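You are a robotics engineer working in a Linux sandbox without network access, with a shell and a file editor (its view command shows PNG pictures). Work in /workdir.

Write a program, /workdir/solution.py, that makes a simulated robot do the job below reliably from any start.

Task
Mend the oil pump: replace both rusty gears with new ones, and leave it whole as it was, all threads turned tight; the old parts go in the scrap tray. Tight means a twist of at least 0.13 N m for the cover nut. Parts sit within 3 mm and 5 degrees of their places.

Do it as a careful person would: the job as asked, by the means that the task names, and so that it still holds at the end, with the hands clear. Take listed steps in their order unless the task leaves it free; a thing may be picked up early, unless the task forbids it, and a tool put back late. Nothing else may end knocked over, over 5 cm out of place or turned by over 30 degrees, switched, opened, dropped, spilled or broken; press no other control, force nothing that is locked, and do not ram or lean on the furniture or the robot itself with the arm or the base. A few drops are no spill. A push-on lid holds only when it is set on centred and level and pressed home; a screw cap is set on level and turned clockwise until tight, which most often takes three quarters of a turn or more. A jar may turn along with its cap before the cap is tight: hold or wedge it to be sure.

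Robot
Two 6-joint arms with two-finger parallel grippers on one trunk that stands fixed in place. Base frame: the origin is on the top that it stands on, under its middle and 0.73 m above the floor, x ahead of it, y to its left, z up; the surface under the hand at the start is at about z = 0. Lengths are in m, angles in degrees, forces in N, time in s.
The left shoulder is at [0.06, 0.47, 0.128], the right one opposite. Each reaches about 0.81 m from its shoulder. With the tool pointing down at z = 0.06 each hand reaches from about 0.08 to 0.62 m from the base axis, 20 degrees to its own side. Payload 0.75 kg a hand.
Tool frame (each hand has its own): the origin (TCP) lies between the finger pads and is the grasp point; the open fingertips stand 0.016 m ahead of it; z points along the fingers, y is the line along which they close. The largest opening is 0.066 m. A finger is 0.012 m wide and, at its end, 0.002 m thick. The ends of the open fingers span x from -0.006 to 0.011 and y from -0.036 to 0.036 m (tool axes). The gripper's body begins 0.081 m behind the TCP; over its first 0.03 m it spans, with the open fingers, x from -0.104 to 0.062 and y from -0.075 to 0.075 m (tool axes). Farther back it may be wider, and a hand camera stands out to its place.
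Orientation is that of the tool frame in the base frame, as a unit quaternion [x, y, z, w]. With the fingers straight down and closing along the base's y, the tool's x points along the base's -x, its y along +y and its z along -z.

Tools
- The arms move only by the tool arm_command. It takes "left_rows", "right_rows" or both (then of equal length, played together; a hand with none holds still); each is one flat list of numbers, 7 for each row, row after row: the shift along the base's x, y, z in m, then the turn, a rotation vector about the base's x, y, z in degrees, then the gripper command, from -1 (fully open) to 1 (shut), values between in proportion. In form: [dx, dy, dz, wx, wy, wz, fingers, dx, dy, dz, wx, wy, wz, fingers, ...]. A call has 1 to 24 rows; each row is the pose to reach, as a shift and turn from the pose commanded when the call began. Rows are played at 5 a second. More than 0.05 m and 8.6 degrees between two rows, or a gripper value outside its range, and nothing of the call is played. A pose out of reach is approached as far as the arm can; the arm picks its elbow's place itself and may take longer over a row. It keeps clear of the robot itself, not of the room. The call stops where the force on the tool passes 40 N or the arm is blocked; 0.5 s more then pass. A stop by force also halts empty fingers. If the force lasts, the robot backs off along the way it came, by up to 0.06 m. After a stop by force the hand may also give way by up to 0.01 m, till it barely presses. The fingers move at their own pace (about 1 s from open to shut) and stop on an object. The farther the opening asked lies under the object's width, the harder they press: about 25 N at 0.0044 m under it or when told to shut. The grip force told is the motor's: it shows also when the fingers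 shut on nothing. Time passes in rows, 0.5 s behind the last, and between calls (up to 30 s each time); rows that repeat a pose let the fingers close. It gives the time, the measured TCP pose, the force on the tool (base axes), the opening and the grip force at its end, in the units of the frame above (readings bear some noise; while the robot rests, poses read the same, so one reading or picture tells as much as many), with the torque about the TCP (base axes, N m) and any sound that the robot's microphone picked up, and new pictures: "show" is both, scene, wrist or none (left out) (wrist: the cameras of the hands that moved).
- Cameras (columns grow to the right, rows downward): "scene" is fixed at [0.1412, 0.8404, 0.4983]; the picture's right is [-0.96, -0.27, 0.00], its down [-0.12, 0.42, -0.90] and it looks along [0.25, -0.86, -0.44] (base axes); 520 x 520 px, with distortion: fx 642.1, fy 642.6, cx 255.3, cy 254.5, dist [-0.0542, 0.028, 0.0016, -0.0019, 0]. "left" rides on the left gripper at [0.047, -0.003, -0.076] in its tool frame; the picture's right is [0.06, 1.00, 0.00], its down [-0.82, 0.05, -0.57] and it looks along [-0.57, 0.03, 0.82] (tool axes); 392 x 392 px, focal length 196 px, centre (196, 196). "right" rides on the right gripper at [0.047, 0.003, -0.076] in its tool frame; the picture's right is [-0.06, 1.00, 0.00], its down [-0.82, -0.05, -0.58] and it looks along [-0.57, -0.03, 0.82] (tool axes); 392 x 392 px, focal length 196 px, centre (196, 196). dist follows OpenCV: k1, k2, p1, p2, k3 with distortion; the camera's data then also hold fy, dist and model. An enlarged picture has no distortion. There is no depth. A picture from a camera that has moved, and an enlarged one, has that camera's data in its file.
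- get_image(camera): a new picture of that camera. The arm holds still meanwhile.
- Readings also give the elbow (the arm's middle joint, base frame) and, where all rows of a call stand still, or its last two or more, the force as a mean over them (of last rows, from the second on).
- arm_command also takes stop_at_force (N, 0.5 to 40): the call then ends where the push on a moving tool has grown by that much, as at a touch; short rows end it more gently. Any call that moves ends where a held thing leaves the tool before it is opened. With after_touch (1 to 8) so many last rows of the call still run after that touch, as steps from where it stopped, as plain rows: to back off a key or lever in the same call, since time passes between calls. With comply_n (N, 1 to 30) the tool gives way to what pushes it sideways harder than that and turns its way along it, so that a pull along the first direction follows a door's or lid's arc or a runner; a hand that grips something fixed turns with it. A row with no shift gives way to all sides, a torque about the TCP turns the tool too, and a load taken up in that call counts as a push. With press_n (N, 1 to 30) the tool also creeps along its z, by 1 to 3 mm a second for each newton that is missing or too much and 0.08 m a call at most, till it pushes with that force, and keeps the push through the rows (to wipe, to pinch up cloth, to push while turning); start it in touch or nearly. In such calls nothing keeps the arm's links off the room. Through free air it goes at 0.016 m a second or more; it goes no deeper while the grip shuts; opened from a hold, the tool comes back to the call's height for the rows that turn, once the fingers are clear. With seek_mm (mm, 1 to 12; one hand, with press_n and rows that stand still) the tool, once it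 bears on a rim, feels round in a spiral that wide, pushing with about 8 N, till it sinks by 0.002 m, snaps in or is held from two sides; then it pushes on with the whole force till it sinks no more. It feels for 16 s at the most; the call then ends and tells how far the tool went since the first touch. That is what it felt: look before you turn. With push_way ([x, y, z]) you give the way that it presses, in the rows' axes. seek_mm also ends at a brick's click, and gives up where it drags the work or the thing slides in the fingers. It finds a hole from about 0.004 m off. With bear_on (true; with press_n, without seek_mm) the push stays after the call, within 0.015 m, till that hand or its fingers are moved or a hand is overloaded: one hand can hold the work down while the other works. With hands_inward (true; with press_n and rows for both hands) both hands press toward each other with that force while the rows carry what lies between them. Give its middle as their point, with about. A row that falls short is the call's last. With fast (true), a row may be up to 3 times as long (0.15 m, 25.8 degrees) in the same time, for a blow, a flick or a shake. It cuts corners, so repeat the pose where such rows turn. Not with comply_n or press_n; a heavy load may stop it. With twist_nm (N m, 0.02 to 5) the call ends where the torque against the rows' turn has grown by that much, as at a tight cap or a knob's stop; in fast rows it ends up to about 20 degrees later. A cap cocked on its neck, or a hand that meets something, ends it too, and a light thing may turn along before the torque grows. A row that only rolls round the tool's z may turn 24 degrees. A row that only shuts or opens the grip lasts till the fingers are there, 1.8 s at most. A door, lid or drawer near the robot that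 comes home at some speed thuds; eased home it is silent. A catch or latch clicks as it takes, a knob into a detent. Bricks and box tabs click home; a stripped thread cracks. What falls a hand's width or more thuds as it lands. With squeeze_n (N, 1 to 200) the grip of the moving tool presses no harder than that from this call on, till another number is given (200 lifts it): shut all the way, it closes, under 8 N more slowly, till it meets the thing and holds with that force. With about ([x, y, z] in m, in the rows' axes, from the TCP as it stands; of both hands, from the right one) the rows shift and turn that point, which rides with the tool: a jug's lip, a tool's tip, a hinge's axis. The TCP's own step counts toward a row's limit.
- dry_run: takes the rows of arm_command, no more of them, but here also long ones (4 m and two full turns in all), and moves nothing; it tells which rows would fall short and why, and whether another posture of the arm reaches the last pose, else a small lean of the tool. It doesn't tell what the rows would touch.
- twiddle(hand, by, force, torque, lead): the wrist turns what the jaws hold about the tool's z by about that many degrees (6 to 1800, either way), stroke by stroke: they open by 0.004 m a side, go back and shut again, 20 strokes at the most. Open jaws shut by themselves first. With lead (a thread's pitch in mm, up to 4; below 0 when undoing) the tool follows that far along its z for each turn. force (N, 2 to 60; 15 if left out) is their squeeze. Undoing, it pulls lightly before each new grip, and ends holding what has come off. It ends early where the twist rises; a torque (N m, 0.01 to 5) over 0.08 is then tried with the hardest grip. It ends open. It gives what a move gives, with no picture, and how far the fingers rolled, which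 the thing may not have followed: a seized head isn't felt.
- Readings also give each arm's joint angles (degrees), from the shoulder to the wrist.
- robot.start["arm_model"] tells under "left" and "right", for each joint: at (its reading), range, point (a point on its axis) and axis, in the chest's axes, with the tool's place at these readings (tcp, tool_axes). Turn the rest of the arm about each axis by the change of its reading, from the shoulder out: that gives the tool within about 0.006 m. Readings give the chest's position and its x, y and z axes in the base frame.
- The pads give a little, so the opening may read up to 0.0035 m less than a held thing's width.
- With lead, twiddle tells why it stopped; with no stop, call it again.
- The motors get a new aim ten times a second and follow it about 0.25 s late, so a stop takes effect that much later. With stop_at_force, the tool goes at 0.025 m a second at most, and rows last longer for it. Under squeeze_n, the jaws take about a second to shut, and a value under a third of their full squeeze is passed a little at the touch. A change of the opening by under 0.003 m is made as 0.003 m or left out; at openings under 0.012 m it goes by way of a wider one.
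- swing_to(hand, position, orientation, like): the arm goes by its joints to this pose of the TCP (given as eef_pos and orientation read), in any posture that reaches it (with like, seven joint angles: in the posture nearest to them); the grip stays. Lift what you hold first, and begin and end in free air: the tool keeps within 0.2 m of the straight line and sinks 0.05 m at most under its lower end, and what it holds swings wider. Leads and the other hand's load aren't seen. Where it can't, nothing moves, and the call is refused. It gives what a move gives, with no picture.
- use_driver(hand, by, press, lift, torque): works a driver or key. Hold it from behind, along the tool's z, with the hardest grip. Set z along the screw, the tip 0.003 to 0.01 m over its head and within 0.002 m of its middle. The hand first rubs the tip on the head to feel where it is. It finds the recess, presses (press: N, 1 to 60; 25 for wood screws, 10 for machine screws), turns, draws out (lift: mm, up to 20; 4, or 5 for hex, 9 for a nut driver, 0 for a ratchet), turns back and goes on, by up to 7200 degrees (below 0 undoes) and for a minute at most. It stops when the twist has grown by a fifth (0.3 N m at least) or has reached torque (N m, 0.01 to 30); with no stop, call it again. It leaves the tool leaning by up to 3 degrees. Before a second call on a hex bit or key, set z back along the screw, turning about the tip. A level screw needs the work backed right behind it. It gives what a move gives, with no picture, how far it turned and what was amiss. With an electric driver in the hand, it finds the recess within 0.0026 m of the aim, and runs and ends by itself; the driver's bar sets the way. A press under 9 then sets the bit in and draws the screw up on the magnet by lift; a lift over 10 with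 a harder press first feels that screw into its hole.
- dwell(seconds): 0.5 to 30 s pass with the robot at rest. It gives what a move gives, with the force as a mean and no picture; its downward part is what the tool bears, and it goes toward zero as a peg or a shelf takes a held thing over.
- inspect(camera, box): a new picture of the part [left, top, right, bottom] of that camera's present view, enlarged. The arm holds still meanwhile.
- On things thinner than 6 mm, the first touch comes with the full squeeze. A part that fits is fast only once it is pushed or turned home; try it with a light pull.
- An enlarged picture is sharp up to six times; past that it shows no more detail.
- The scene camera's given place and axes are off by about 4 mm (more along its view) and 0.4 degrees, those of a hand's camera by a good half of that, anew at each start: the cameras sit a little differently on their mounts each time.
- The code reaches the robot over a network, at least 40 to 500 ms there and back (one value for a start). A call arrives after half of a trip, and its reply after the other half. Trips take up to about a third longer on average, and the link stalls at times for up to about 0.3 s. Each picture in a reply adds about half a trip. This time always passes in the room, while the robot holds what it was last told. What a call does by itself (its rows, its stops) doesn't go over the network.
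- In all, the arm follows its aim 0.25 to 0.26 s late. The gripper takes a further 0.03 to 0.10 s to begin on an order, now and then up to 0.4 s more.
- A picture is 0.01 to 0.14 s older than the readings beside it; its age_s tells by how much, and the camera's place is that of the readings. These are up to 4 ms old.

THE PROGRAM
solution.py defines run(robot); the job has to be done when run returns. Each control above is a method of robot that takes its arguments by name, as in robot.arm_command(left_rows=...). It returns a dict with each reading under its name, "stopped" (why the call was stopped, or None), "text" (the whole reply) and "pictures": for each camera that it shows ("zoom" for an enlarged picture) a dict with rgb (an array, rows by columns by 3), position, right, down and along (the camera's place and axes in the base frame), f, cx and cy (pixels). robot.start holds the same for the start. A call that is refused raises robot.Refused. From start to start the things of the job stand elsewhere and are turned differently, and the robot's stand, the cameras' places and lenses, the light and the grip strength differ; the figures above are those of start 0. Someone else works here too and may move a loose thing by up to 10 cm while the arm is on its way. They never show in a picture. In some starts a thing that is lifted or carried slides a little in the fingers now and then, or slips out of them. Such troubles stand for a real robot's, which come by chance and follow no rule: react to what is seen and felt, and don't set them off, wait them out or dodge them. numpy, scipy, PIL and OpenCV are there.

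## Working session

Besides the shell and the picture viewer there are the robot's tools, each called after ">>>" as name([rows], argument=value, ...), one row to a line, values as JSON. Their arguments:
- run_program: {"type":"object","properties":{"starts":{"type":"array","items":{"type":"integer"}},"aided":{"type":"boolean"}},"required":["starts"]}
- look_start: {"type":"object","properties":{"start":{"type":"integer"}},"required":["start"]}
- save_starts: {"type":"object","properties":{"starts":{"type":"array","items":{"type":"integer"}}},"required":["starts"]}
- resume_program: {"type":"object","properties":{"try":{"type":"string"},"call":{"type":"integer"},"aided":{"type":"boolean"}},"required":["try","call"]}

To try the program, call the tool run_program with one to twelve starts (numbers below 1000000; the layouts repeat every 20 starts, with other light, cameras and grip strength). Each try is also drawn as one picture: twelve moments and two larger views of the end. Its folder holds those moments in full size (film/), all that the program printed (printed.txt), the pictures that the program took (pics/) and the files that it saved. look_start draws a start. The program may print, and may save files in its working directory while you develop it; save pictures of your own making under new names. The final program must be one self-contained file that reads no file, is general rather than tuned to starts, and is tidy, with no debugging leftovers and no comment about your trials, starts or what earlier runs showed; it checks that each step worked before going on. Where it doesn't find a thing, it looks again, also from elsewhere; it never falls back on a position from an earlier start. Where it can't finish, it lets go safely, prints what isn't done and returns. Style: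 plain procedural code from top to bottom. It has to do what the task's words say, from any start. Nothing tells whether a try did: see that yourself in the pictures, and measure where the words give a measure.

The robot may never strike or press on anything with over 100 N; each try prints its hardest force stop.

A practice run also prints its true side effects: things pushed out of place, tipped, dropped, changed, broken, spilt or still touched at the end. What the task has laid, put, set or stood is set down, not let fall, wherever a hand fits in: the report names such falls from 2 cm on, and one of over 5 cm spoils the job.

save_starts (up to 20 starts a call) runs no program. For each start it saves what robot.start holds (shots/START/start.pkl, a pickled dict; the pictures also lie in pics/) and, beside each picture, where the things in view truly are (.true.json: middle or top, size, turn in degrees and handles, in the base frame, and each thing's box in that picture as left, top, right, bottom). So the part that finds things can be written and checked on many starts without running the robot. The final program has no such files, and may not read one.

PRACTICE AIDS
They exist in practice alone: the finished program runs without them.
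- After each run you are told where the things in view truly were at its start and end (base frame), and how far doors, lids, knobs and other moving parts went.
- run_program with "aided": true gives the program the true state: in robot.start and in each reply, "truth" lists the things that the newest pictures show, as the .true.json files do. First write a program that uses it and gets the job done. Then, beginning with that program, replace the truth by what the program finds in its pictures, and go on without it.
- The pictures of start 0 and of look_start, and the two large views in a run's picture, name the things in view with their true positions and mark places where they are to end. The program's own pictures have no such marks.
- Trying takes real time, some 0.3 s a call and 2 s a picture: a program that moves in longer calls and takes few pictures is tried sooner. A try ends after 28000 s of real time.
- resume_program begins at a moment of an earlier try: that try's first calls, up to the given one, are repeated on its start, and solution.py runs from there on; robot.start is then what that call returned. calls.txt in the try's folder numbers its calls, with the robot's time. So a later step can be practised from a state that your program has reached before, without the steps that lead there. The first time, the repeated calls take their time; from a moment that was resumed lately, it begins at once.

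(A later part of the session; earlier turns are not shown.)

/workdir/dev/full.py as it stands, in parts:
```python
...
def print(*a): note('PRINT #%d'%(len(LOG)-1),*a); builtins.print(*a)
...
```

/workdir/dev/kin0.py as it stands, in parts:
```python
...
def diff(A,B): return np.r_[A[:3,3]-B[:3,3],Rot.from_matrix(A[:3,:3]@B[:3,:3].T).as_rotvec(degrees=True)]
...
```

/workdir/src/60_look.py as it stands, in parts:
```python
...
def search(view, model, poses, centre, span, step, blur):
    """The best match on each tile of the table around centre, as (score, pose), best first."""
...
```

>>> run_program(starts=[40,41,42,43,44,45,47,48,51,53,56,59], aided=true)

```text
start 40: the simulator could not run this start; take another

start 41: the program ran to its end; ended at 544 s after 303 calls; force stops 0; side effects: none; picture: runs/015_start41/film.png
truly, at the start (base frame, m): bright gear middle [0.421, -0.295, 0.027], turned 32.0 degrees; bright gear middle [0.238, -0.122, 0.027], turned 173.0 degrees; pump cover middle [0.221, 0.013, 0.059], turned -87.0 degrees; cover nut middle [0.219, 0.062, 0.072], turned -87.0 degrees; cover nut middle [0.224, -0.036, 0.072], turned -87.0 degrees; rusty gear middle [0.22, 0.028, 0.039], turned -87.0 degrees; rusty gear middle [0.222, -0.002, 0.039], turned -69.0 degrees; w scrap top [0.228, 0.284, 0.004], turned -87.0 degrees; leaflet middle [0.465, 0.149, 0.133], turned -79.0 degrees; gear board middle [0.253, -0.236, 0.01], turned -87.0 degrees; scrap tray middle [0.228, 0.284, 0.018], turned -87.0 degrees
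truly, at the end (base frame, m): bright gear middle [0.421, -0.295, 0.027], turned 32.0 degrees; bright gear middle [0.221, 0.028, 0.039], turned 166.0 degrees; pump cover middle [0.127, -0.158, 0.007], turned -87.0 degrees; cover nut middle [0.132, 0.007, 0.006], turned -87.0 degrees; cover nut middle [0.122, -0.05, 0.006], turned -147.0 degrees; rusty gear middle [0.241, 0.255, 0.031], turned -86.0 degrees; rusty gear middle [0.24, 0.314, 0.031], turned -87.0 degrees; w scrap top [0.228, 0.284, 0.004], turned -87.0 degrees; gear board middle [0.253, -0.236, 0.01], turned -87.0 degrees; scrap tray middle [0.228, 0.284, 0.018], turned -87.0 degrees; leaflet middle [0.465, 0.149, 0.133], turned -79.0 degrees
the gear is not in its place; looking for it
the gear is not in its place; looking for it
the gear is not in its place; looking for it
the gear is not in its place; looking for it
the gear is not in its place; looking for it
the gear is not in its place; looking for it
Stopped: the gear keeps getting lost. Not done: fit a new gear; put the cover back; tighten a cover nut; tighten a cover nut.
t 544.2 calls 304

start 42: the program ran to its end; ended at 958 s after 501 calls; force stops 0; side effects: none; picture: runs/015_start42/film.png
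truly, at the start (base frame, m): bright gear middle [0.24, -0.156, 0.027], turned -65.0 degrees; bright gear middle [0.297, -0.218, 0.027], turned 146.0 degrees; pump cover middle [0.138, -0.031, 0.059], turned -77.0 degrees; cover nut middle [0.127, 0.017, 0.072], turned -77.0 degrees; cover nut middle [0.149, -0.079, 0.072], turned -77.0 degrees; w scrap top [0.099, 0.237, 0.004], turned -77.0 degrees; leaflet middle [0.383, 0.093, 0.133], turned -79.0 degrees; gear board middle [0.212, -0.271, 0.01], turned -77.0 degrees; scrap tray middle [0.099, 0.237, 0.018], turned -77.0 degrees
truly, at the end (base frame, m): bright gear middle [0.141, -0.046, 0.039], turned -95.0 degrees; bright gear middle [0.135, -0.016, 0.039], turned 174.0 degrees; pump cover middle [0.138, -0.03, 0.059], turned -77.0 degrees; cover nut middle [0.127, 0.017, 0.072], turned 68.0 degrees; cover nut middle [0.149, -0.079, 0.072], turned -79.0 degrees; rusty gear middle [0.12, 0.206, 0.031], turned -169.0 degrees; rusty gear middle [0.106, 0.267, 0.031], turned -80.0 degrees; w scrap top [0.099, 0.237, 0.004], turned -77.0 degrees; gear board middle [0.212, -0.271, 0.01], turned -77.0 degrees; scrap tray middle [0.099, 0.237, 0.018], turned -77.0 degrees; leaflet middle [0.383, 0.093, 0.133], turned -79.0 degrees
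The pump is mended.
t 958.1 calls 502

start 43: the program ran to its end; ended at 599 s after 297 calls; force stops 0; side effects: none; picture: runs/015_start43/film.png
truly, at the start (base frame, m): bright gear middle [0.226, -0.163, 0.027], turned -169.0 degrees; bright gear middle [0.173, -0.262, 0.027], turned -69.0 degrees; pump cover middle [0.274, -0.036, 0.059], turned -98.0 degrees; cover nut middle [0.281, 0.013, 0.072], turned -98.0 degrees; cover nut middle [0.267, -0.084, 0.072], turned -98.0 degrees; rusty gear middle [0.276, -0.02, 0.039], turned -98.0 degrees; rusty gear middle [0.272, -0.051, 0.039], turned -80.0 degrees; w scrap top [0.331, 0.229, 0.004], turned -98.0 degrees; scrap tray middle [0.331, 0.229, 0.018], turned -98.0 degrees; leaflet middle [0.511, -0.043, 0.133], turned -89.0 degrees; gear board middle [0.259, -0.286, 0.01], turned -98.0 degrees
truly, at the end (base frame, m): bright gear middle [0.226, -0.163, 0.027], turned -169.0 degrees; bright gear middle [0.173, -0.262, 0.027], turned -69.0 degrees; pump cover middle [0.125, -0.154, 0.007], turned -98.0 degrees; cover nut middle [0.176, 0.007, 0.006], turned -158.0 degrees; cover nut middle [0.169, -0.052, 0.006], turned 141.0 degrees; rusty gear middle [0.316, 0.202, 0.031], turned -59.0 degrees; rusty gear middle [0.349, 0.259, 0.031], turned -57.0 degrees; w scrap top [0.331, 0.229, 0.004], turned -98.0 degrees; gear board middle [0.259, -0.286, 0.01], turned -98.0 degrees; scrap tray middle [0.331, 0.229, 0.018], turned -98.0 degrees; leaflet middle [0.511, -0.043, 0.133], turned -89.0 degrees
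the gear is not between the fingers; looking for it
the gear is not in its place; looking for it
the gear is not in its place; looking for it
the gear is not in its place; looking for it
the gear is not in its place; looking for it
the gear is not in its place; looking for it
Stopped: the gear keeps getting lost. Not done: fit a new gear; fit a new gear; put the cover back; tighten a cover nut; tighten a cover nut.
t 599.2 calls 298

start 44: the simulator could not run this start; take another

start 45: the program ran to its end; ended at 974 s after 560 calls; force stops 4, the hardest at 47 N; side effects: none; picture: runs/015_start45/film.png
truly, at the start (base frame, m): bright gear middle [0.268, 0.075, 0.027], turned -73.0 degrees; bright gear middle [0.179, -0.101, 0.027], turned -146.0 degrees; pump cover middle [0.298, -0.063, 0.059], turned -91.0 degrees; cover nut middle [0.299, -0.014, 0.072], turned -91.0 degrees; cover nut middle [0.298, -0.112, 0.072], turned -91.0 degrees; rusty gear middle [0.298, -0.048, 0.039], turned -91.0 degrees; rusty gear middle [0.298, -0.079, 0.039], turned -73.0 degrees; w scrap top [0.321, 0.206, 0.004], turned -91.0 degrees; scrap tray middle [0.321, 0.206, 0.018], turned -91.0 degrees; gear board middle [0.316, -0.314, 0.01], turned -91.0 degrees; leaflet middle [0.543, -0.066, 0.133], turned -104.0 degrees
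truly, at the end (base frame, m): bright gear middle [0.298, -0.048, 0.039], turned -91.0 degrees; bright gear middle [0.298, -0.078, 0.039], turned -143.0 degrees; pump cover middle [0.299, -0.063, 0.059], turned -91.0 degrees; cover nut middle [0.299, -0.014, 0.072], turned 56.0 degrees; cover nut middle [0.298, -0.112, 0.072], turned 12.0 degrees; rusty gear middle [0.333, 0.175, 0.031], turned -47.0 degrees; rusty gear middle [0.337, 0.234, 0.031], turned -45.0 degrees; w scrap top [0.321, 0.206, 0.004], turned -91.0 degrees; leaflet middle [0.543, -0.066, 0.133], turned -104.0 degrees; scrap tray middle [0.321, 0.206, 0.018], turned -91.0 degrees; gear board middle [0.316, -0.314, 0.01], turned -91.0 degrees
Stopped: row 1 steps farther than a row can; nothing moved. Not done: tighten a cover nut.
t 973.6 calls 560

start 47: the simulator could not run this start; take another

start 48: the simulator could not run this start; take another

start 51: the simulator could not run this start; take another

start 53: the program ran to its end; ended at 553 s after 294 calls; force stops 0; side effects: none; picture: runs/015_start53/film.png
truly, at the start (base frame, m): bright gear middle [0.218, -0.062, 0.027], turned -122.0 degrees; bright gear middle [0.121, -0.26, 0.027], turned 32.0 degrees; pump cover middle [0.248, 0.075, 0.059], turned -94.0 degrees; cover nut middle [0.252, 0.124, 0.072], turned -94.0 degrees; cover nut middle [0.244, 0.027, 0.072], turned -94.0 degrees; rusty gear middle [0.249, 0.091, 0.039], turned -94.0 degrees; rusty gear middle [0.247, 0.06, 0.039], turned -76.0 degrees; w scrap top [0.289, 0.343, 0.004], turned -94.0 degrees; leaflet middle [0.532, -0.068, 0.133], turned -103.0 degrees; scrap tray middle [0.289, 0.343, 0.018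], turned -94.0 degrees; gear board middle [0.249, -0.175, 0.01], turned -94.0 degrees
truly, at the end (base frame, m): bright gear middle [0.25, 0.09, 0.039], turned -132.0 degrees; bright gear middle [0.082, -0.253, 0.018], turned 83.0 degrees; pump cover middle [0.137, 0.189, 0.007], turned -95.0 degrees; cover nut middle [0.144, 0.083, 0.006], turned -154.0 degrees; cover nut middle [0.14, 0.021, 0.006], turned 86.0 degrees; rusty gear middle [0.299, 0.313, 0.031], turned -50.0 degrees; rusty gear middle [0.303, 0.373, 0.031], turned -52.0 degrees; w scrap top [0.289, 0.343, 0.004], turned -94.0 degrees; gear board middle [0.249, -0.175, 0.01], turned -94.0 degrees; scrap tray middle [0.289, 0.343, 0.018], turned -94.0 degrees; leaflet middle [0.532, -0.068, 0.133], turned -103.0 degrees
the gear slipped out of the fingers; looking for it
Stopped: no hand can get at the gear. Not done: fit a new gear; put the cover back; tighten a cover nut; tighten a cover nut.
t 553.3 calls 295

start 56: the program ran to its end; ended at 1126 s after 652 calls; force stops 0; side effects: none; picture: runs/015_start56/film.png
truly, at the start (base frame, m): bright gear middle [0.289, -0.025, 0.027], turned 129.0 degrees; pump cover middle [0.177, -0.01, 0.059], turned -79.0 degrees; cover nut middle [0.168, 0.038, 0.072], turned -79.0 degrees; cover nut middle [0.187, -0.058, 0.072], turned -79.0 degrees; rusty gear middle [0.18, -0.025, 0.039], turned -61.0 degrees; w scrap top [0.144, 0.258, 0.004], turned -79.0 degrees; leaflet middle [0.458, 0.043, 0.133], turned -74.0 degrees; gear board middle [0.246, -0.252, 0.01], turned -79.0 degrees; scrap tray middle [0.144, 0.258, 0.018], turned -79.0 degrees
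truly, at the end (base frame, m): bright gear middle [0.174, 0.005, 0.039], turned 102.0 degrees; pump cover middle [0.178, -0.01, 0.059], turned -79.0 degrees; cover nut middle [0.168, 0.038, 0.072], turned -176.0 degrees; cover nut middle [0.187, -0.058, 0.072], turned -84.0 degrees; rusty gear middle [0.164, 0.23, 0.031], turned -85.0 degrees; rusty gear middle [0.151, 0.289, 0.031], turned -69.0 degrees; w scrap top [0.144, 0.258, 0.004], turned -79.0 degrees; gear board middle [0.246, -0.252, 0.01], turned -79.0 degrees; scrap tray middle [0.144, 0.258, 0.018], turned -79.0 degrees
The pump is mended.
t 1126.4 calls 653

start 59: the simulator could not run this start; take another
```

```bash
cd /workdir; ls runs | grep 015; ls runs/015_start40 2>/dev/null; for s in 41 43; do echo "--- $s"; grep -E 'recognise gear|hunt|PRINT|detect' runs/015_start$s/notes.txt | tail -32 | head -22 | cut -c1-150; done; echo --- 53; awk '/===== .* fit_gear/{n++} n==2' runs/015_start53/notes.txt | cut -c1-230 | head -24
```

```text
015_start40
015_start41
015_start42
015_start43
015_start44
015_start45
015_start47
015_start48
015_start51
015_start53
015_start56
015_start59
pics
printed.txt
solution.py
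--- 41
#195 t369 recognise gear True 0.63 (15.8 0.2 12.7 y18.1 t0.2) ERR [ 0.7 -0.   0.7] y0 tilt 0 
#197 t371 recognise gear True 0.73 (16.3 0.2 12.5 y18.0 t0.2) ERR [ 1.2 -0.   0.5] y0 tilt 0 
#213 t394 recognise gear True 0.72 (-298.8 34.7 4.4 y0.7 t0.1) ERR [ 0.8 -0.1  0.4] y1 tilt 0 
#218 t406 recognise gear True 0.63 (134.9 11.2 0.4 y7.9 t0.0) ERR [-0.8  1.3  0.4] y-0 tilt 0 
#220 t409 recognise gear True 0.65 (133.8 11.3 0.3 y7.9 t0.0) ERR [-1.9  1.4  0.3] y-0 tilt 0 
#265 t469 recognise gear True 0.74 (-15.5 0.1 12.7 y1.6 t0.3) ERR [-0.4 -0.7  0.7] y1 tilt 0 
#267 t474 recognise gear False 0.52 (321.5 185.3 0.0 y10.6 t0.0) ERR [ 3.5  1.7 -0. ] y-0 tilt 0 
PRINT #267 the gear is not in its place; looking for it
#271 t480 detect gear 0.27 (321.7 185.8 0.0 y10.5 t0.0) gear 0.26 (321.7 185.8 0.0 y10.5 t0.0) cpu 2.1
#271 t480 hunt gear(321.7 185.8 0.0 y10.5 t0.0)ERR [ 3.6  2.2 -0. ] y-0 tilt 0 cpu 2.2
#273 t485 recognise gear False 0.51 (321.7 185.8 0.0 y10.5 t0.0) ERR [ 3.6  2.2 -0. ] y-0 tilt 0 
PRINT #273 the gear is not in its place; looking for it
#277 t491 detect gear 0.26 (321.9 185.4 0.0 y10.5 t0.0) gear 0.17 (321.8 185.4 0.0 y10.6 t0.0) cpu 2.8
#277 t491 hunt gear(321.9 185.4 0.0 y10.5 t0.0)ERR [ 3.8  1.8 -0. ] y-0 tilt 0 cpu 2.9
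#279 t496 recognise gear False 0.52 (321.9 185.4 0.0 y10.5 t0.0) ERR [ 3.8  1.8 -0. ] y-0 tilt 0 
PRINT #279 the gear is not in its place; looking for it
#283 t502 detect gear 0.27 (321.5 185.7 0.0 y10.8 t0.0) gear 0.14 (321.4 185.8 0.0 y10.8 t0.0) cpu 2.7
#283 t502 hunt gear(321.5 185.7 0.0 y10.8 t0.0)ERR [ 3.5  2.1 -0. ] y-0 tilt 0 cpu 2.8
#285 t508 recognise gear False 0.51 (321.5 185.7 0.0 y10.8 t0.0) ERR [ 3.5  2.1 -0. ] y-0 tilt 0 
PRINT #285 the gear is not in its place; looking for it
#289 t514 detect gear 0.27 (321.3 185.2 0.0 y10.9 t0.0) gear 0.26 (321.3 185.2 0.0 y10.9 t0.0) cpu 2.8
#289 t514 hunt gear(321.3 185.2 0.0 y10.9 t0.0)ERR [ 3.3  1.6 -0. ] y-0 tilt 0 cpu 2.9
--- 43
#214 t432 recognise gear True 0.71 (-15.4 -0.2 12.8 y-0.2 t0.1) ERR [0.7 0.1 0.8] y-0 tilt 0 
#236 t470 recognise gear True 0.73 (-241.9 9.7 4.2 y39.0 t0.1) ERR [-0.4  1.2  0.2] y-0 tilt 0 
#239 t475 recognise gear True 0.67 (15.1 0.1 12.9 y18.1 t0.0) ERR [-0.1 -0.   0.9] y0 tilt 0 
#241 t479 recognise gear True 0.71 (15.3 0.1 12.7 y18.1 t0.1) ERR [0.2 0.  0.7] y0 tilt 0 
#256 t506 recognise gear True 0.73 (-302.7 35.4 4.2 y41.0 t0.0) ERR [-0.1  2.2  0.2] y-0 tilt 0 
#259 t516 recognise gear True 0.55 (131.6 -29.7 0.4 y0.6 t0.0) ERR [-0.8  0.2  0.4] y-0 tilt 0 
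#261 t519 recognise gear False 0.51 (131.6 -29.7 0.4 y0.6 t0.0) ERR [-0.8  0.2  0.4] y-0 tilt 0 
PRINT #261 the gear is not between the fingers; looking for it
#265 t526 detect gear 0.16 (131.3 -28.4 0.0 y0.7 t0.0) cpu 2.7
#265 t526 hunt gear(131.3 -28.4 0.0 y0.7 t0.0)ERR [-1.1  1.5 -0. ] y-0 tilt 0 cpu 2.9
#267 t533 recognise gear False 0.53 (131.3 -28.4 0.0 y0.7 t0.0) ERR [-1.1  1.5 -0. ] y-0 tilt 0 
PRINT #267 the gear is not in its place; looking for it
#271 t540 detect gear 0.18 (131.0 -27.4 0.0 y0.4 t0.0) cpu 2.7
#271 t540 hunt gear(131.0 -27.4 0.0 y0.4 t0.0)ERR [-1.5  2.5 -0. ] y-1 tilt 0 cpu 2.9
#273 t547 recognise gear False 0.52 (131.0 -27.4 0.0 y0.4 t0.0) ERR [-1.5  2.5 -0. ] y-1 tilt 0 
PRINT #273 the gear is not in its place; looking for it
#277 t554 detect gear 0.20 (131.7 -28.9 0.0 y0.5 t0.0) cpu 2.6
#277 t554 hunt gear(131.7 -28.9 0.0 y0.5 t0.0)ERR [-0.7  1.  -0. ] y-1 tilt 0 cpu 2.9
#279 t560 recognise gear False 0.54 (131.7 -28.9 0.0 y0.5 t0.0) ERR [-0.7  1.  -0. ] y-1 tilt 0 
PRINT #279 the gear is not in its place; looking for it
#283 t567 detect gear 0.18 (132.2 -29.2 0.0 y0.5 t0.0) cpu 2.7
#283 t567 hunt gear(132.2 -29.2 0.0 y0.5 t0.0)ERR [-0.2  0.7 -0. ] y-1 tilt 0 cpu 2.9
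--- 53
===== 262 fit_gear gear
#262 t468 choose_grip right 144 15 
#263 t473 fly l (-362.3 -8.6 275.6) h64 lean0 q[8, -27, 107, 2, 101, -23] miss [-0.6 -0.8  4.7  0.3 -0.1  0.2] calls 1 
#264 t476 fly r (349.0 -102.2 105.7) h162 lean14 q[74, -31, 146, -2, 52, 12] miss [ 0.8 -1.6  4.6  0.3  1.   0.7] calls 1 
#265 t476 recognise gear True 0.59 (343.8 -100.6 0.4 y18.8 t0.1) ERR [0.8 2.7 0.4] y1 tilt 0 
#267 t479 recognise gear True 0.65 (342.9 -100.4 0.5 y18.7 t0.2) ERR [-0.   2.9  0.5] y1 tilt 0 
#272 t488 settle True calls 5 miss [ 0.8 -0.8 -0.2 -0.   0.3  0.1] 
#273 t489 take_hold r (343.6 -99.9 59.8) h162 lean15 q[75, -26, 151, -2, 40, 13] w11.0 F[-0.5, 1.5, 0.8] M[-0.01, -0.04, -0.01] 
# 274 STOPPED stopped in row 7 (right hand): the held thing left the tool; the commanded pose is now the measured one
# 274 arm_command stopped in row 7 (right hand): the held thing left the tool; the commanded pose is now the measured one
PRINT #275 the gear slipped out of the fingers; looking for it
#278 t500 fly r (364.6 -95.7 226.3) h150 lean0 q[70, -30, 119, 1, 91, 18] miss [-0.4  0.9 -4.7  0.2 -0.4 -0.2] calls 1 
#280 t505 fly r (285.9 -102.1 225.6) h150 lean0 q[76, -15, 107, 0, 87, 24] miss [-1.2 -0.4 -3.8 -0.  -0.4 -0.1] calls 1 
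#283 t516 fly r (413.3 -170.4 225.2) h30 lean0 q[94, -40, 125, 1, 95, 162] miss [-1.6 -0.2 -3.9  0.1  0.5 -0. ] calls 2 
#287 t533 fly r (417.8 -76.9 212.6) h-60 lean21 q[49, -26, 121, 9, 104, -152] miss [ 0.9  0.3 -1.4  0.9  0.3 -0.1] calls 3 
#289 t540 fly r (272.8 16.7 225.6) h-150 lean1 q[56, -5, 97, 1, 88, -56] miss [ 0.4  0.3 -3.5  0.3 -0.6 -0.1] calls 1 
#291 t546 fly r (206.2 -110.4 225.3) h-150 lean1 q[79, -1, 92, 1, 88, -33] miss [-1.3  0.3 -3.2  0.3 -0.8 -0. ] calls 1 
#292 t546 detect gear 0.09 (54.3 -227.8 0.0 y18.3 t0.0) cpu 2.7
#292 t546 hunt gear(54.3 -227.8 0.0 y18.3 t0.0)ERR [  69.4 -228.7  -12. ] y-16 tilt 0 cpu 16.7
PRINT #292 Stopped: no hand can get at the gear. Not done: fit a new gear; put the cover back; tighten a cover nut; tighten a cover nut.
GIVE UP Traceback (most recent call last):
  File "solution.py", line 1453, in run
    attempt(shop, *steps[0][1:])
    ~~~~~~~^^^^^^^^^^^^^^^^^^^^^
```

```bash
cd /workdir && for s in 45 42 56; do echo "--- $s"; awk '/===== .* fit_nut/{n++} n>=1' runs/015_start$s/notes.txt | grep -E 'stroke|STOPPED|lower|=====|recognise|arm_command' | grep -v 'arm_command stopped' | sed -E 's/ lean[0-9]+ q\[[^]]* (-?[0-9]+)\]/ q6 \1/; s/; the commanded.*//' | cut -c1-150 > tmp/n$s.txt; wc -l tmp/n$s.txt; done; head -75 tmp/n45.txt
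```

```text
--- 45
80 tmp/n45.txt
--- 42
32 tmp/n42.txt
--- 56
41 tmp/n56.txt
===== 368 fit_nut nut
#370 t611 recognise nut True 0.79 (119.8 -88.0 0.4 y120.8 t0.2) ERR [-0.7 -0.1  0.4] y-0 tilt 0 
#372 t614 recognise nut True 0.78 (119.5 -87.8 0.4 y120.3 t0.2) ERR [-1.   0.1  0.3] y-1 tilt 0 
#388 t635 lower above 2.6 calls 2 miss [ 0.6 -0.1 -2.6 -0.2 -0.3 -0.2] w16.3 F[-0.9, -2.1, 9.2] M[-0.02, 0.03, -0.03] 
#396 t646 lower above 0.0 calls 2 miss [-0.8  0.5 -0.  -0.   0.   0.1] w16.3 F[-2.8, -3.8, 10.6] M[-0.1, 0.0, 0.04] 
#397 t649 stroke -149 z74.4 r (51.0 -0.6 94.1) h1 q6 149 w16.3 F[-2.6, -4.0, 12.9] M[-0.41, 0.21, 0.05] 
#402 t662 stroke -303 z73.1 r (48.4 -0.3 93.5) h0 q6 150 w16.3 F[2.2, 1.9, 0.5] M[-0.17, 0.07, 0.04] 
#405 t671 stroke -300 z71.9 r (47.9 -0.3 92.4) h1 q6 149 w16.3 F[1.1, 2.6, 0.6] M[-0.06, -0.07, 0.05] 
#409 t682 stroke -301 z70.6 r (48.1 -0.2 90.5) h0 q6 149 w16.3 F[1.5, 2.6, -2.9] M[-0.08, 0.07, 0.07] 
#416 t697 stroke -300 z69.4 r (49.1 -0.1 91.2) h0 q6 149 w16.3 F[1.8, 0.9, 0.5] M[-0.22, 0.0, 0.04] 
#420 t708 stroke -301 z68.1 r (49.1 0.1 89.2) h-0 q6 150 w16.3 F[3.4, 2.8, 0.4] M[-0.05, -0.08, 0.03] 
#424 t719 stroke -300 z66.9 r (48.4 -0.0 88.0) h0 q6 149 w16.3 F[4.3, 5.8, 1.0] M[-0.23, -0.09, 0.08] 
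# 431 STOPPED stopped in row 24 (right hand): the torque grew by the amount asked
#431 t742 stroke -301 z66.0 r (49.4 -1.3 86.2) h71 q6 79 w16.3 F[-0.4, -0.8, 0.2] M[-0.08, 0.14, -0.07] 
#432 t744 stroke -3 z66.0 r (49.4 -1.4 86.1) h70 q6 80 w16.3 F[0.5, -0.5, -0.3] M[0.04, -0.02, 0.26] 
#437 t748 recognise nut True 0.83 (49.2 -0.7 66.7 y102.5 t0.7) ERR [ 0.2 -1.6  0.6] y-1 tilt 0 
===== 437 fit_nut nut
#439 t753 recognise nut True 0.81 (-46.7 -104.1 0.1 y179.3 t0.1) ERR [-0.5 -0.3  0.1] y-1 tilt 0 
#441 t756 recognise nut True 0.8 (-46.8 -104.3 0.1 y179.5 t0.2) ERR [-0.5 -0.5  0. ] y-1 tilt 0 
#468 t794 lower above 0.7 calls 2 miss [ 0.   1.  -0.7 -0.1 -0.2  0.1] w16.3 F[1.5, 3.4, 9.8] M[-0.3, 0.17, 0.02] 
#469 t796 stroke -115 z74.5 r (-47.9 -1.0 96.7) h6 q6 150 w16.3 F[-8.1, -11.2, 0.7] M[0.25, -0.13, 0.04] 
#478 t814 stroke -298 z73.3 r (-49.4 -1.2 93.1) h7 q6 150 w16.3 F[-1.5, -2.3, -4.6] M[0.14, 0.09, 0.01] 
#488 t834 stroke -301 z72.0 r (-48.9 -1.2 94.1) h7 q6 150 w16.3 F[-5.0, -8.9, -1.2] M[0.12, 0.17, 0.02] 
#492 t844 stroke -300 z70.8 r (-48.5 -1.2 91.9) h7 q6 150 w16.3 F[-7.5, -12.2, -0.2] M[0.17, -0.04, 0.02] 
#497 t857 stroke -300 z69.5 r (-49.2 -1.2 91.1) h7 q6 150 w16.3 F[-5.7, -10.3, -3.1] M[0.32, -0.04, 0.01] 
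#502 t869 stroke -300 z68.3 r (-49.0 -1.1 90.6) h7 q6 150 w16.3 F[-5.0, -9.8, 0.3] M[0.28, -0.09, 0.03] 
#507 t882 stroke -300 z67.0 r (-49.4 -1.1 88.5) h7 q6 150 w16.3 F[-3.3, -5.2, -0.3] M[0.13, 0.04, 0.02] 
# 514 STOPPED stopped in row 5 (right hand): the torque grew by the amount asked
#514 t904 stroke -300 z66.0 r (-48.0 -1.8 87.4) h56 q6 100 w16.3 F[-0.7, -0.2, 0.4] M[-0.06, 0.07, -0.13] 
#515 t905 stroke -3 z66.0 r (-48.1 -1.9 87.4) h55 q6 101 w16.3 F[0.7, 0.7, -0.1] M[0.02, 0.08, 0.18] 
#516 t906 stroke -3 z66.0 r (-48.2 -2.2 87.4) h52 q6 104 w16.5 F[-0.8, -1.5, -0.3] M[-0.19, 0.16, 0.22] 
#517 t907 stroke -3 z66.0 r (-48.7 -2.5 87.4) h49 q6 107 w16.7 F[-1.2, -0.5, -0.5] M[-0.16, 0.13, 0.22] 
#518 t909 stroke -3 z66.0 r (-49.0 -2.8 87.5) h46 q6 110 w16.9 F[2.1, 3.0, 0.1] M[-0.27, 0.3, 0.2] 
#519 t910 stroke -3 z66.0 r (-49.3 -2.9 87.2) h43 q6 113 w17.2 F[1.3, 3.1, 0.7] M[-0.2, 0.23, 0.22] 
#520 t911 stroke -3 z66.0 r (-49.7 -3.2 87.2) h40 q6 117 w17.4 F[2.6, 5.8, 0.7] M[-0.25, 0.23, 0.21] 
#521 t913 stroke -3 z66.0 r (-50.2 -3.6 87.3) h37 q6 120 w17.4 F[1.2, 4.0, 0.2] M[-0.22, 0.16, 0.22] 
#522 t914 stroke -3 z66.0 r (-51.3 -4.0 87.6) h33 q6 124 w16.5 F[-0.7, 1.1, 0.6] M[-0.07, 0.04, 0.05] 
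#523 t915 stroke -3 z66.0 r (-53.3 -4.6 88.7) h30 q6 127 w14.3 F[-0.1, 3.0, -0.5] M[-0.03, 0.07, 0.02] 
#524 t916 stroke -3 z66.0 r (-55.6 -5.5 89.3) h28 q6 130 w11.0 F[1.0, 6.8, 0.1] M[-0.01, 0.09, 0.09] 
#525 t917 stroke -3 z66.0 r (-56.0 -5.3 89.3) h25 q6 132 w10.6 F[2.4, 8.4, -0.5] M[0.04, 0.15, 0.08] 
#526 t919 stroke -3 z66.0 r (-56.5 -5.1 89.5) h22 q6 136 w10.1 F[6.0, 13.1, -0.2] M[-0.02, 0.13, 0.12] 
#527 t920 stroke -3 z66.0 r (-56.9 -5.0 89.5) h19 q6 138 w9.9 F[0.7, 5.9, -2.0] M[0.2, 0.0, 0.12] 
#528 t921 stroke -3 z66.0 r (-57.4 -5.1 89.5) h16 q6 141 w9.2 F[1.0, 6.0, -1.4] M[0.38, -0.1, 0.08] 
#529 t922 stroke -3 z66.0 r (-59.0 -2.4 90.6) h12 q6 145 w2.0 F[5.4, 15.7, -4.1] M[-0.02, -0.06, 0.05] 
# 530 STOPPED stopped in row 1 (right hand): the held thing left the tool
#530 t923 stroke -3 z66.0 r (-58.7 -4.7 91.1) h12 q6 145 w0.0 F[-0.6, -3.3, -0.9] M[0.24, -0.06, -0.01] 
# 531 STOPPED stopped in row 9 (right hand): the force on the tool passed its limit at 47 N (the readings are from after the stop)
# 531 arm_command stops so far: 1, the hardest at 47 N
# 532 arm_command stops so far: 1, the hardest at 47 N
# 533 arm_command stops so far: 1, the hardest at 47 N
# 534 arm_command stops so far: 1, the hardest at 47 N
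# 535 arm_command stops so far: 1, the hardest at 47 N
# 536 arm_command stops so far: 1, the hardest at 47 N
# 537 arm_command stops so far: 1, the hardest at 47 N
# 538 arm_command stops so far: 1, the hardest at 47 N
# 539 STOPPED stopped in row 6 (right hand): the force on the tool passed its limit at 40 N (the readings are from after the stop)
# 539 arm_command stops so far: 2, the hardest at 47 N
# 540 arm_command stops so far: 2, the hardest at 47 N
# 541 arm_command stops so far: 2, the hardest at 47 N
#542 t944 recognise nut True 0.82 (-48.4 -0.2 66.2 y85.9 t0.2) ERR [ 0.6 -0.3  0.1] y-0 tilt 0 
# 543 arm_command stops so far: 2, the hardest at 47 N
# 544 arm_command stops so far: 2, the hardest at 47 N
# 545 arm_command stops so far: 2, the hardest at 47 N
# 546 arm_command stops so far: 2, the hardest at 47 N
# 547 arm_command stops so far: 2, the hardest at 47 N
# 548 arm_command stops so far: 2, the hardest at 47 N
# 549 arm_command stops so far: 2, the hardest at 47 N
# 550 STOPPED stopped in row 5 (right hand): the force on the tool passed its limit at 40 N (the readings are from after the stop)
# 550 arm_command stops so far: 3, the hardest at 47 N
# 551 arm_command stops so far: 3, the hardest at 47 N
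# 552 arm_command stops so far: 3, the hardest at 47 N
#553 t963 recognise nut True 0.81 (-48.2 -0.4 66.3 y86.0 t0.2) ERR [ 0.8 -0.6  0.3] y-1 tilt 0 
# 554 arm_command stops so far: 3, the hardest at 47 N
# 555 arm_command stops so far: 3, the hardest at 47 N
# 556 arm_command stops so far: 3, the hardest at 47 N
```

```bash
cd /workdir && for s in 40 44 47 48 51 59; do echo $s $(ls runs/015_start$s/pics | wc -l) $(wc -c < runs/015_start$s/printed.txt) $(ls -la --time-style=+%T runs/015_start$s/pics | tail -1 | awk '{print $6}'); done; for s in 41 42 43 45 53 56; do echo $s $(ls runs/015_start$s/pics | wc -l) $(ls -la --time-style=+%T runs/015_start$s/pics | tail -1 | awk '{print $6}'); done; grep -E 'stroke -3 |STOPPED|lower|=====' tmp/n42.txt tmp/n56.txt -h; df -h /workdir | tail -1; du -sh runs; free -g | head -2
```

```text
40 122 0 00:00:00
44 120 0 00:00:00
47 126 60 00:00:00
48 124 0 00:00:00
51 120 0 00:00:00
59 112 0 00:00:00
41 170 00:00:00
42 222 00:00:00
43 150 00:00:00
45 234 00:00:00
53 158 00:00:00
56 282 00:00:00
===== 352 fit_nut nut
#370 t670 lower above 0.5 calls 2 miss [-0.2 -0.2 -0.5 -0.2  0.1  0. ] w16.2 F[-0.1, -3.3, 10.1] M[0.0, 0.06, 0.01] 
# 405 STOPPED stopped in row 24 (right hand): the torque grew by the amount asked
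#406 t770 stroke -3 z66.0 r (49.2 -2.0 85.3) h86 q6 69 w16.2 F[-0.2, -0.8, 0.9] M[0.19, 0.03, 0.21] 
#407 t771 stroke -3 z66.0 r (49.2 -2.1 85.3) h83 q6 72 w16.5 F[1.2, -0.2, 0.3] M[0.17, 0.07, 0.23] 
===== 412 fit_nut nut
#444 t829 lower above 0.8 calls 2 miss [ 0.1  0.3 -0.8  0.4  0.1 -0.1] w16.2 F[-0.8, 2.3, 9.1] M[0.1, 0.02, -0.01] 
# 492 STOPPED stopped in row 6 (left hand): the torque grew by the amount asked
#493 t943 stroke -3 z66.0 l (-48.9 0.2 85.2) h-127 q6 -121 w16.2 F[0.4, -0.3, 1.3] M[-0.2, 0.05, 0.2] 
#494 t944 stroke -3 z66.0 l (-48.8 0.3 85.2) h-129 q6 -124 w16.5 F[-0.5, -0.5, 0.0] M[0.02, -0.02, 0.3] 
===== 443 fit_nut nut
#467 t778 lower above 0.5 calls 2 miss [-1.1 -0.4 -0.5 -0.4  0.1  0.2] w16.1 F[-1.0, -1.6, 10.0] M[0.02, -0.05, 0.03] 
# 504 STOPPED stopped in row 6 (right hand): the torque grew by the amount asked
#505 t876 stroke -3 z66.0 r (49.3 0.2 87.4) h25 q6 124 w16.1 F[-0.7, 2.0, 1.6] M[-0.08, 0.08, 0.14] 
#506 t877 stroke -3 z66.0 r (49.3 0.1 87.4) h23 q6 126 w16.3 F[-1.4, -4.9, 0.4] M[0.25, -0.21, 0.27] 
===== 511 fit_nut nut
#540 t934 lower above 4.6 calls 2 miss [-3.4 -0.6 -4.6  0.1  0.8 -0.1] w16.1 F[1.1, -2.4, 7.5] M[-0.02, 0.08, 0.02] 
#552 t950 lower above 5.6 calls 1 miss [-2.5 -0.8 -5.6  0.   0.7 -0. ] w16.1 F[-0.2, -3.4, 1.3] M[0.13, -0.02, 0.0] 
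#558 t957 lower above 5.4 calls 2 miss [-3.4 -0.4 -5.4  0.   0.9  0. ] w16.1 F[0.1, -2.2, 3.9] M[-0.24, 0.06, 0.02] 
#564 t964 lower above 5.7 calls 1 miss [-2.1 -0.5 -5.7  0.1  0.5  0.1] w16.1 F[0.9, -6.5, 4.0] M[0.24, 0.01, -0.01] 
#577 t981 lower above 2.5 calls 2 miss [-1.4 -0.4 -2.6  0.   0.6 -0.1] w16.1 F[-0.4, 1.5, 6.7] M[0.26, 0.01, 0.02] 
#583 t988 lower above 5.8 calls 1 miss [-3.  -0.  -5.8 -0.   0.8  0. ] w16.1 F[0.6, -5.7, 4.8] M[0.2, 0.02, -0.02] 
#595 t1003 lower above 5.8 calls 1 miss [-0.2 -0.9 -5.8 -0.1  0.5  0. ] w16.1 F[0.2, 5.0, 0.9] M[-0.23, 0.03, 0.02] 
#601 t1010 lower above 5.6 calls 1 miss [-2.5 -0.  -5.6 -0.   0.7  0. ] w16.1 F[2.1, -6.7, 4.1] M[0.17, 0.14, 0.0] 
#608 t1019 lower above 0.7 calls 2 miss [-0.2  1.2 -0.7 -0.   0.3  0.1] w16.1 F[-1.8, 4.5, 8.2] M[0.05, -0.08, -0.05] 
# 642 STOPPED stopped in row 24 (left hand): the torque grew by the amount asked
#643 t1112 stroke -3 z66.0 l (-50.2 0.4 84.3) h-64 q6 -69 w16.1 F[0.3, -3.0, 1.2] M[-0.05, -0.15, 0.12] 
#644 t1114 stroke -3 z66.0 l (-50.3 0.4 84.3) h-67 q6 -72 w16.3 F[0.6, -2.1, -0.4] M[-0.11, -0.11, 0.22] 
#645 t1115 stroke -3 z66.0 l (-50.3 0.4 84.2) h-70 q6 -74 w16.3 F[0.2, -4.8, 1.4] M[-0.16, -0.13, 0.33] 
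/dev/vda        252G  2.8G   79G   4% /
1.1G	runs
               total        used        free      shared  buff/cache   available
Mem:               3           0           3           0           0           3
```

```bash
cd /workdir && cat > dev/sum.py <<'E'
import sys,re,glob,numpy as np
for d in sorted(glob.glob('/workdir/runs/%s_*/notes.txt'%sys.argv[1])):
    L=open(d).read().split('\n'); print('---',d.split('/')[-2])
    def col(p,k): return [float(l.split(p)[1].split()[k]) for l in L if p in l]
    st=[int(re.search(r' t(\d+)',l).group(1)) for l in L if 'attempt DONE' in l]; print(' steps',np.diff([0]+st).tolist())
    se=col(' settle ',2); print(' settle n',len(se),'mean %.1f'%np.mean(se or [0]),'fail',sum(' settle False' in l for l in L),'| min found',{k:min(col('recognise %s '%k,1) or [9]) for k in('nut','gear','cover')},'hold',min(col('measure_hold ',1) or [9]),'pump',sorted(col('sight_pump ',1))[:5])
    step=''
    for l in L:
        if l.startswith('====='): step=l.split()[2]
        if ' measure_hold ' in l:
            c=np.array(re.search(r'change \[(.*?)\]',l).group(1).split(),float)
            if np.linalg.norm(c[:3])>2.3 or np.linalg.norm(c[3:])>3 or 'False' in l: print(' ',step,l[:150])
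        if ' lower ' in l and abs(float(l.split('above')[1].split()[0]))>3: print(' ',step,l[:120])
        if 'STOPPED' in l and 'torque grew' not in l or 'PRINT' in l and 'mended' not in l or 'out of reach' in l or 'Error' in l or ' hunt ' in l:
            if len(sys.argv)>2 or 'looking for it' not in l and ' hunt ' not in l: print(' ',step,l[:130])
E
python3 dev/sum.py 015
```

```text
--- 015_start41
 steps [191, 110, 32, 32, 29, 75]
 settle n 22 mean 2.4 fail 2 | min found {'nut': 0.78, 'gear': 0.51, 'cover': 0.63} hold 0.62 pump [0.74, 0.75, 0.75, 0.75, 0.75]
  fit_gear #242 t437 lower above 26.4 calls 2 miss [  2.5  -1.4 -26.4  -0.3  -0.9   0. ] w11.3 F[-2.0, -5.6, 3.8] M[0.2, -0.13, 0.0
  fit_gear PRINT #301 Stopped: the gear keeps getting lost. Not done: fit a new gear; put the cover back; tighten a cover nut; tighten a cove
  fit_gear PRINT #303 t 544.2 calls 304
--- 015_start42
 steps [221, 114, 45, 45, 38, 53, 63, 61, 135, 173]
 settle n 46 mean 2.6 fail 3 | min found {'nut': 0.77, 'gear': 0.55, 'cover': 0.72} hold 0.26 pump [0.0, 0.0, 0.0, 0.69, 0.72]
  put_aside #100 t207 measure_hold True 0.81 change [ 0.6 -0.2 -4.3  0.2  1.8  0.3] (-52.1 1.2 95.0 y104.0 t3.1) ERR [-0.1 -1.5  1.9] y-0 tilt 3 
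  fit_gear #279 t532 measure_hold False 0.26 change [0. 0. 0. 0. 0. 0.] (145.0 72.4 94.1 y11.8 t0.3) ERR [-0.1  0.1  1.1] y-0 tilt 0 
  fit_gear #291 t549 lower above 23.5 calls 2 miss [  1.   -0.3 -23.5  -0.4  -0.5  -0.3] w11.1 F[-0.6, -4.6, 3.2] M[-0.04, 0.07, 0.
  fit_cover #338 t622 lower above 25.4 calls 2 miss [ -0.   -0.1 -25.4  -0.2  -0.7  -0. ] w54.0 F[-0.5, -7.0, 1.9] M[-0.23, 0.05, 0.
  fit_nut PRINT #501 t 958.1 calls 502
--- 015_start43
 steps [238, 149, 32, 51, 36]
 settle n 21 mean 3.1 fail 2 | min found {'nut': 0.75, 'gear': 0.51, 'cover': 0.64} hold 0.65 pump [0.67, 0.7, 0.7, 0.71, 0.71]
  put_aside #201 t409 measure_hold True 0.65 change [ 0.1 -0.1  3.4  0.8  0.3 -0.1] (135.2 -135.7 18.2 y-0.2 t0.9) ERR [-3.7 -2.8  2.2] y-0 tilt 1 
  scrap #229 t459 measure_hold True 0.75 change [-0.2  0.1  0.2  1.  -0.3  4.1] (-241.6 7.1 22.8 y40.7 t0.3) ERR [-0.4  1.7  0.8] y-0 tilt 0 
  fit_gear PRINT #295 Stopped: the gear keeps getting lost. Not done: fit a new gear; fit a new gear; put the cover back; tighten a cover nut
  fit_gear PRINT #297 t 599.2 calls 298
--- 015_start45
 steps [212, 110, 28, 38, 33, 37, 102, 47, 141]
 settle n 52 mean 3.1 fail 7 | min found {'nut': 0.78, 'gear': 0.57, 'cover': 0.68} hold 0.58 pump [0.0, 0.0, 0.69, 0.72, 0.73]
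  put_aside #99 t199 measure_hold True 0.8 change [ 0.5  0.2 -0.9 -0.1  1.  -3. ] (-48.7 -1.2 95.9 y-179.0 t1.6) ERR [ 0.1 -0.3  0.8] y-0 tilt 2 
  fit_gear #288 t500 lower above 24.7 calls 1 miss [  2.    0.2 -24.7  -0.2  -0.4  -0.1] w11.0 F[-0.1, 1.4, 3.3] M[0.02, 0.02, -0.0
  fit_gear #297 t512 lower above 27.4 calls 1 miss [ -0.1  -3.  -27.4  -0.5  -0.4   0.1] w11.0 F[3.8, 4.4, -0.8] M[-0.08, 0.13, 0.0
  fit_gear #305 t522 lower above 16.6 calls 3 miss [  0.6   0.4 -16.6  -0.3  -0.4  -0.1] w11.2 F[-2.9, -3.4, -4.1] M[0.28, -0.15, -
  fit_gear #317 t538 lower above 26.6 calls 1 miss [  1.8  -1.1 -26.6  -0.5  -0.3  -0.2] w11.0 F[1.1, 2.5, 6.6] M[-0.2, 0.08, -0.01
  fit_nut # 530 STOPPED stopped in row 1 (right hand): the held thing left the tool; the commanded pose is now the measured one
  fit_nut # 531 STOPPED stopped in row 9 (right hand): the force on the tool passed its limit at 47 N (the readings are from after the stop)
  fit_nut # 539 STOPPED stopped in row 6 (right hand): the force on the tool passed its limit at 40 N (the readings are from after the stop)
  fit_nut # 550 STOPPED stopped in row 5 (right hand): the force on the tool passed its limit at 40 N (the readings are from after the stop)
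  fit_nut # 557 STOPPED stopped in row 4 (right hand): the force on the tool passed its limit at 40 N (the readings are from after the stop)
  fit_nut PRINT #557 Stopped: row 1 steps farther than a row can; nothing moved. Not done: tighten a cover nut.
  fit_nut PRINT #559 t 973.6 calls 560
--- 015_start53
 steps [203, 128, 27, 32, 29, 49]
 settle n 23 mean 2.6 fail 1 | min found {'nut': 0.79, 'gear': 0.59, 'cover': 0.71} hold 0.73 pump [0.74, 0.75, 0.75, 0.75, 0.75]
  fit_gear # 274 STOPPED stopped in row 7 (right hand): the held thing left the tool; the commanded pose is now the measured one
  fit_gear PRINT #292 Stopped: no hand can get at the gear. Not done: fit a new gear; put the cover back; tighten a cover nut; tighten a cove
  fit_gear PRINT #294 t 553.3 calls 295
--- 015_start56
 steps [204, 133, 27, 40, 29, 116, 119, 75, 138, 238]
 settle n 60 mean 3.4 fail 10 | min found {'nut': 0.77, 'gear': 0.55, 'cover': 0.68} hold 0.37 pump [0.0, 0.0, 0.0, 0.7, 0.73]
  put_aside #89 t182 measure_hold False 0.37 change [0. 0. 0. 0. 0. 0.] (-53.1 -0.5 93.3 y20.3 t1.0) ERR [-1.  -0.3  0.3] y0 tilt 2 
  scrap #205 t390 measure_hold True 0.76 change [ 0.2  0.2  0.6 -0.2 -0.   4.1] (-15.4 0.2 95.6 y-4.0 t0.3) ERR [-0.2  0.2  0.6] y0 tilt 0 
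  fit_gear #263 t478 lower above 23.4 calls 2 miss [  0.6  -0.3 -23.4  -0.   -0.   -0. ] w11.0 F[-1.4, -5.0, -2.2] M[0.02, 0.01, -0
  fit_gear #277 t498 lower above 16.4 calls 3 miss [  0.6  -0.3 -16.4  -0.1  -0.3  -0. ] w11.0 F[-2.4, -7.5, -3.4] M[0.26, 0.0, -0.
  fit_gear #279 t500 measure_hold True 0.7 change [ 2.6 -0.2 -0.1  0.1  3.  -2.4] (-14.4 0.4 40.6 y2.4 t2.9) ERR [-0.6 -0.1 -0.5] y0 tilt 3 
  fit_gear #286 t512 lower above 11.8 calls 4 miss [  1.1  -0.2 -11.8  -0.2  -0.5   0. ] w11.0 F[0.2, -2.2, -1.7] M[0.11, -0.02, 0.
  fit_gear #293 t521 lower above 25.9 calls 2 miss [ -0.3  -0.4 -25.9  -0.4  -0.6   0.1] w11.0 F[-0.7, -3.4, -1.0] M[-0.07, 0.02, 0
  fit_gear #332 t585 measure_hold True 0.74 change [ 1.6  0.3  2.8 -0.6  2.9  0.4] (17.0 -1.3 96.7 y161.3 t2.4) ERR [ 1.6 -2.  -0.3] y-1 tilt 3 
  fit_gear #341 t598 lower above 17.4 calls 3 miss [  0.3  -0.3 -17.4  -0.4  -0.3   0.1] w11.0 F[-2.0, -7.2, -4.8] M[0.22, -0.04, 0
  fit_gear #355 t617 lower above 11.7 calls 3 miss [  0.4  -0.2 -11.7  -0.1  -0.    0.2] w11.0 F[-0.8, -4.4, -0.2] M[0.04, -0.05, 0
  fit_gear #368 t635 lower above 13.7 calls 3 miss [ -0.1   0.4 -13.7  -0.4  -0.4   0. ] w11.0 F[-0.3, -2.4, -2.4] M[0.06, 0.01, -0
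  fit_gear #374 t642 lower above 26.3 calls 1 miss [ -0.2  -0.1 -26.3  -0.4  -0.3   0.1] w11.0 F[0.2, -3.4, -2.6] M[0.09, -0.01, 0.
  fit_cover #424 t716 lower above 11.2 calls 5 miss [  0.5   0.  -11.2  -0.1  -0.1  -0.1] w54.0 F[-0.3, -3.7, 7.6] M[0.07, 0.01, 0.0
  fit_nut #540 t934 lower above 4.6 calls 2 miss [-3.4 -0.6 -4.6  0.1  0.8 -0.1] w16.1 F[1.1, -2.4, 7.5] M[-0.02, 0.08, 0.02] 
  fit_nut #542 t936 measure_hold True 0.81 change [ 0.9 -0.  -0.4  0.   5.  -0. ] (-48.5 -0.8 84.3 y-89.8 t5.0) ERR [-2.1 -0.6  1.3] y0 tilt 5 
  fit_nut #552 t950 lower above 5.6 calls 1 miss [-2.5 -0.8 -5.6  0.   0.7 -0. ] w16.1 F[-0.2, -3.4, 1.3] M[0.13, -0.02, 0.0] 
  fit_nut #558 t957 lower above 5.4 calls 2 miss [-3.4 -0.4 -5.4  0.   0.9  0. ] w16.1 F[0.1, -2.2, 3.9] M[-0.24, 0.06, 0.02] 
  fit_nut #560 t959 measure_hold True 0.79 change [ 0.7  0.  -0.4 -0.2  3.9  0. ] (-49.9 -0.4 84.2 y-90.0 t3.9) ERR [-1.6 -0.6  1.1] y0 tilt 4 
  fit_nut #564 t964 lower above 5.7 calls 1 miss [-2.1 -0.5 -5.7  0.1  0.5  0.1] w16.1 F[0.9, -6.5, 4.0] M[0.24, 0.01, -0.01] 
  fit_nut #579 t982 measure_hold True 0.76 change [ 1.4  0.  -0.8  0.2  7.2  0. ] (-50.6 -1.2 84.4 y-90.0 t7.1) ERR [-2.8 -0.2  1.3] y0 tilt 7 
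  fit_nut #583 t988 lower above 5.8 calls 1 miss [-3.  -0.  -5.8 -0.   0.8  0. ] w16.1 F[0.6, -5.7, 4.8] M[0.2, 0.02, -0.02] 
  fit_nut #595 t1003 lower above 5.8 calls 1 miss [-0.2 -0.9 -5.8 -0.1  0.5  0. ] w16.1 F[0.2, 5.0, 0.9] M[-0.23, 0.03, 0.02] 
  fit_nut #601 t1010 lower above 5.6 calls 1 miss [-2.5 -0.  -5.6 -0.   0.7  0. ] w16.1 F[2.1, -6.7, 4.1] M[0.17, 0.14, 0.0] 
  fit_nut PRINT #652 t 1126.4 calls 653
```

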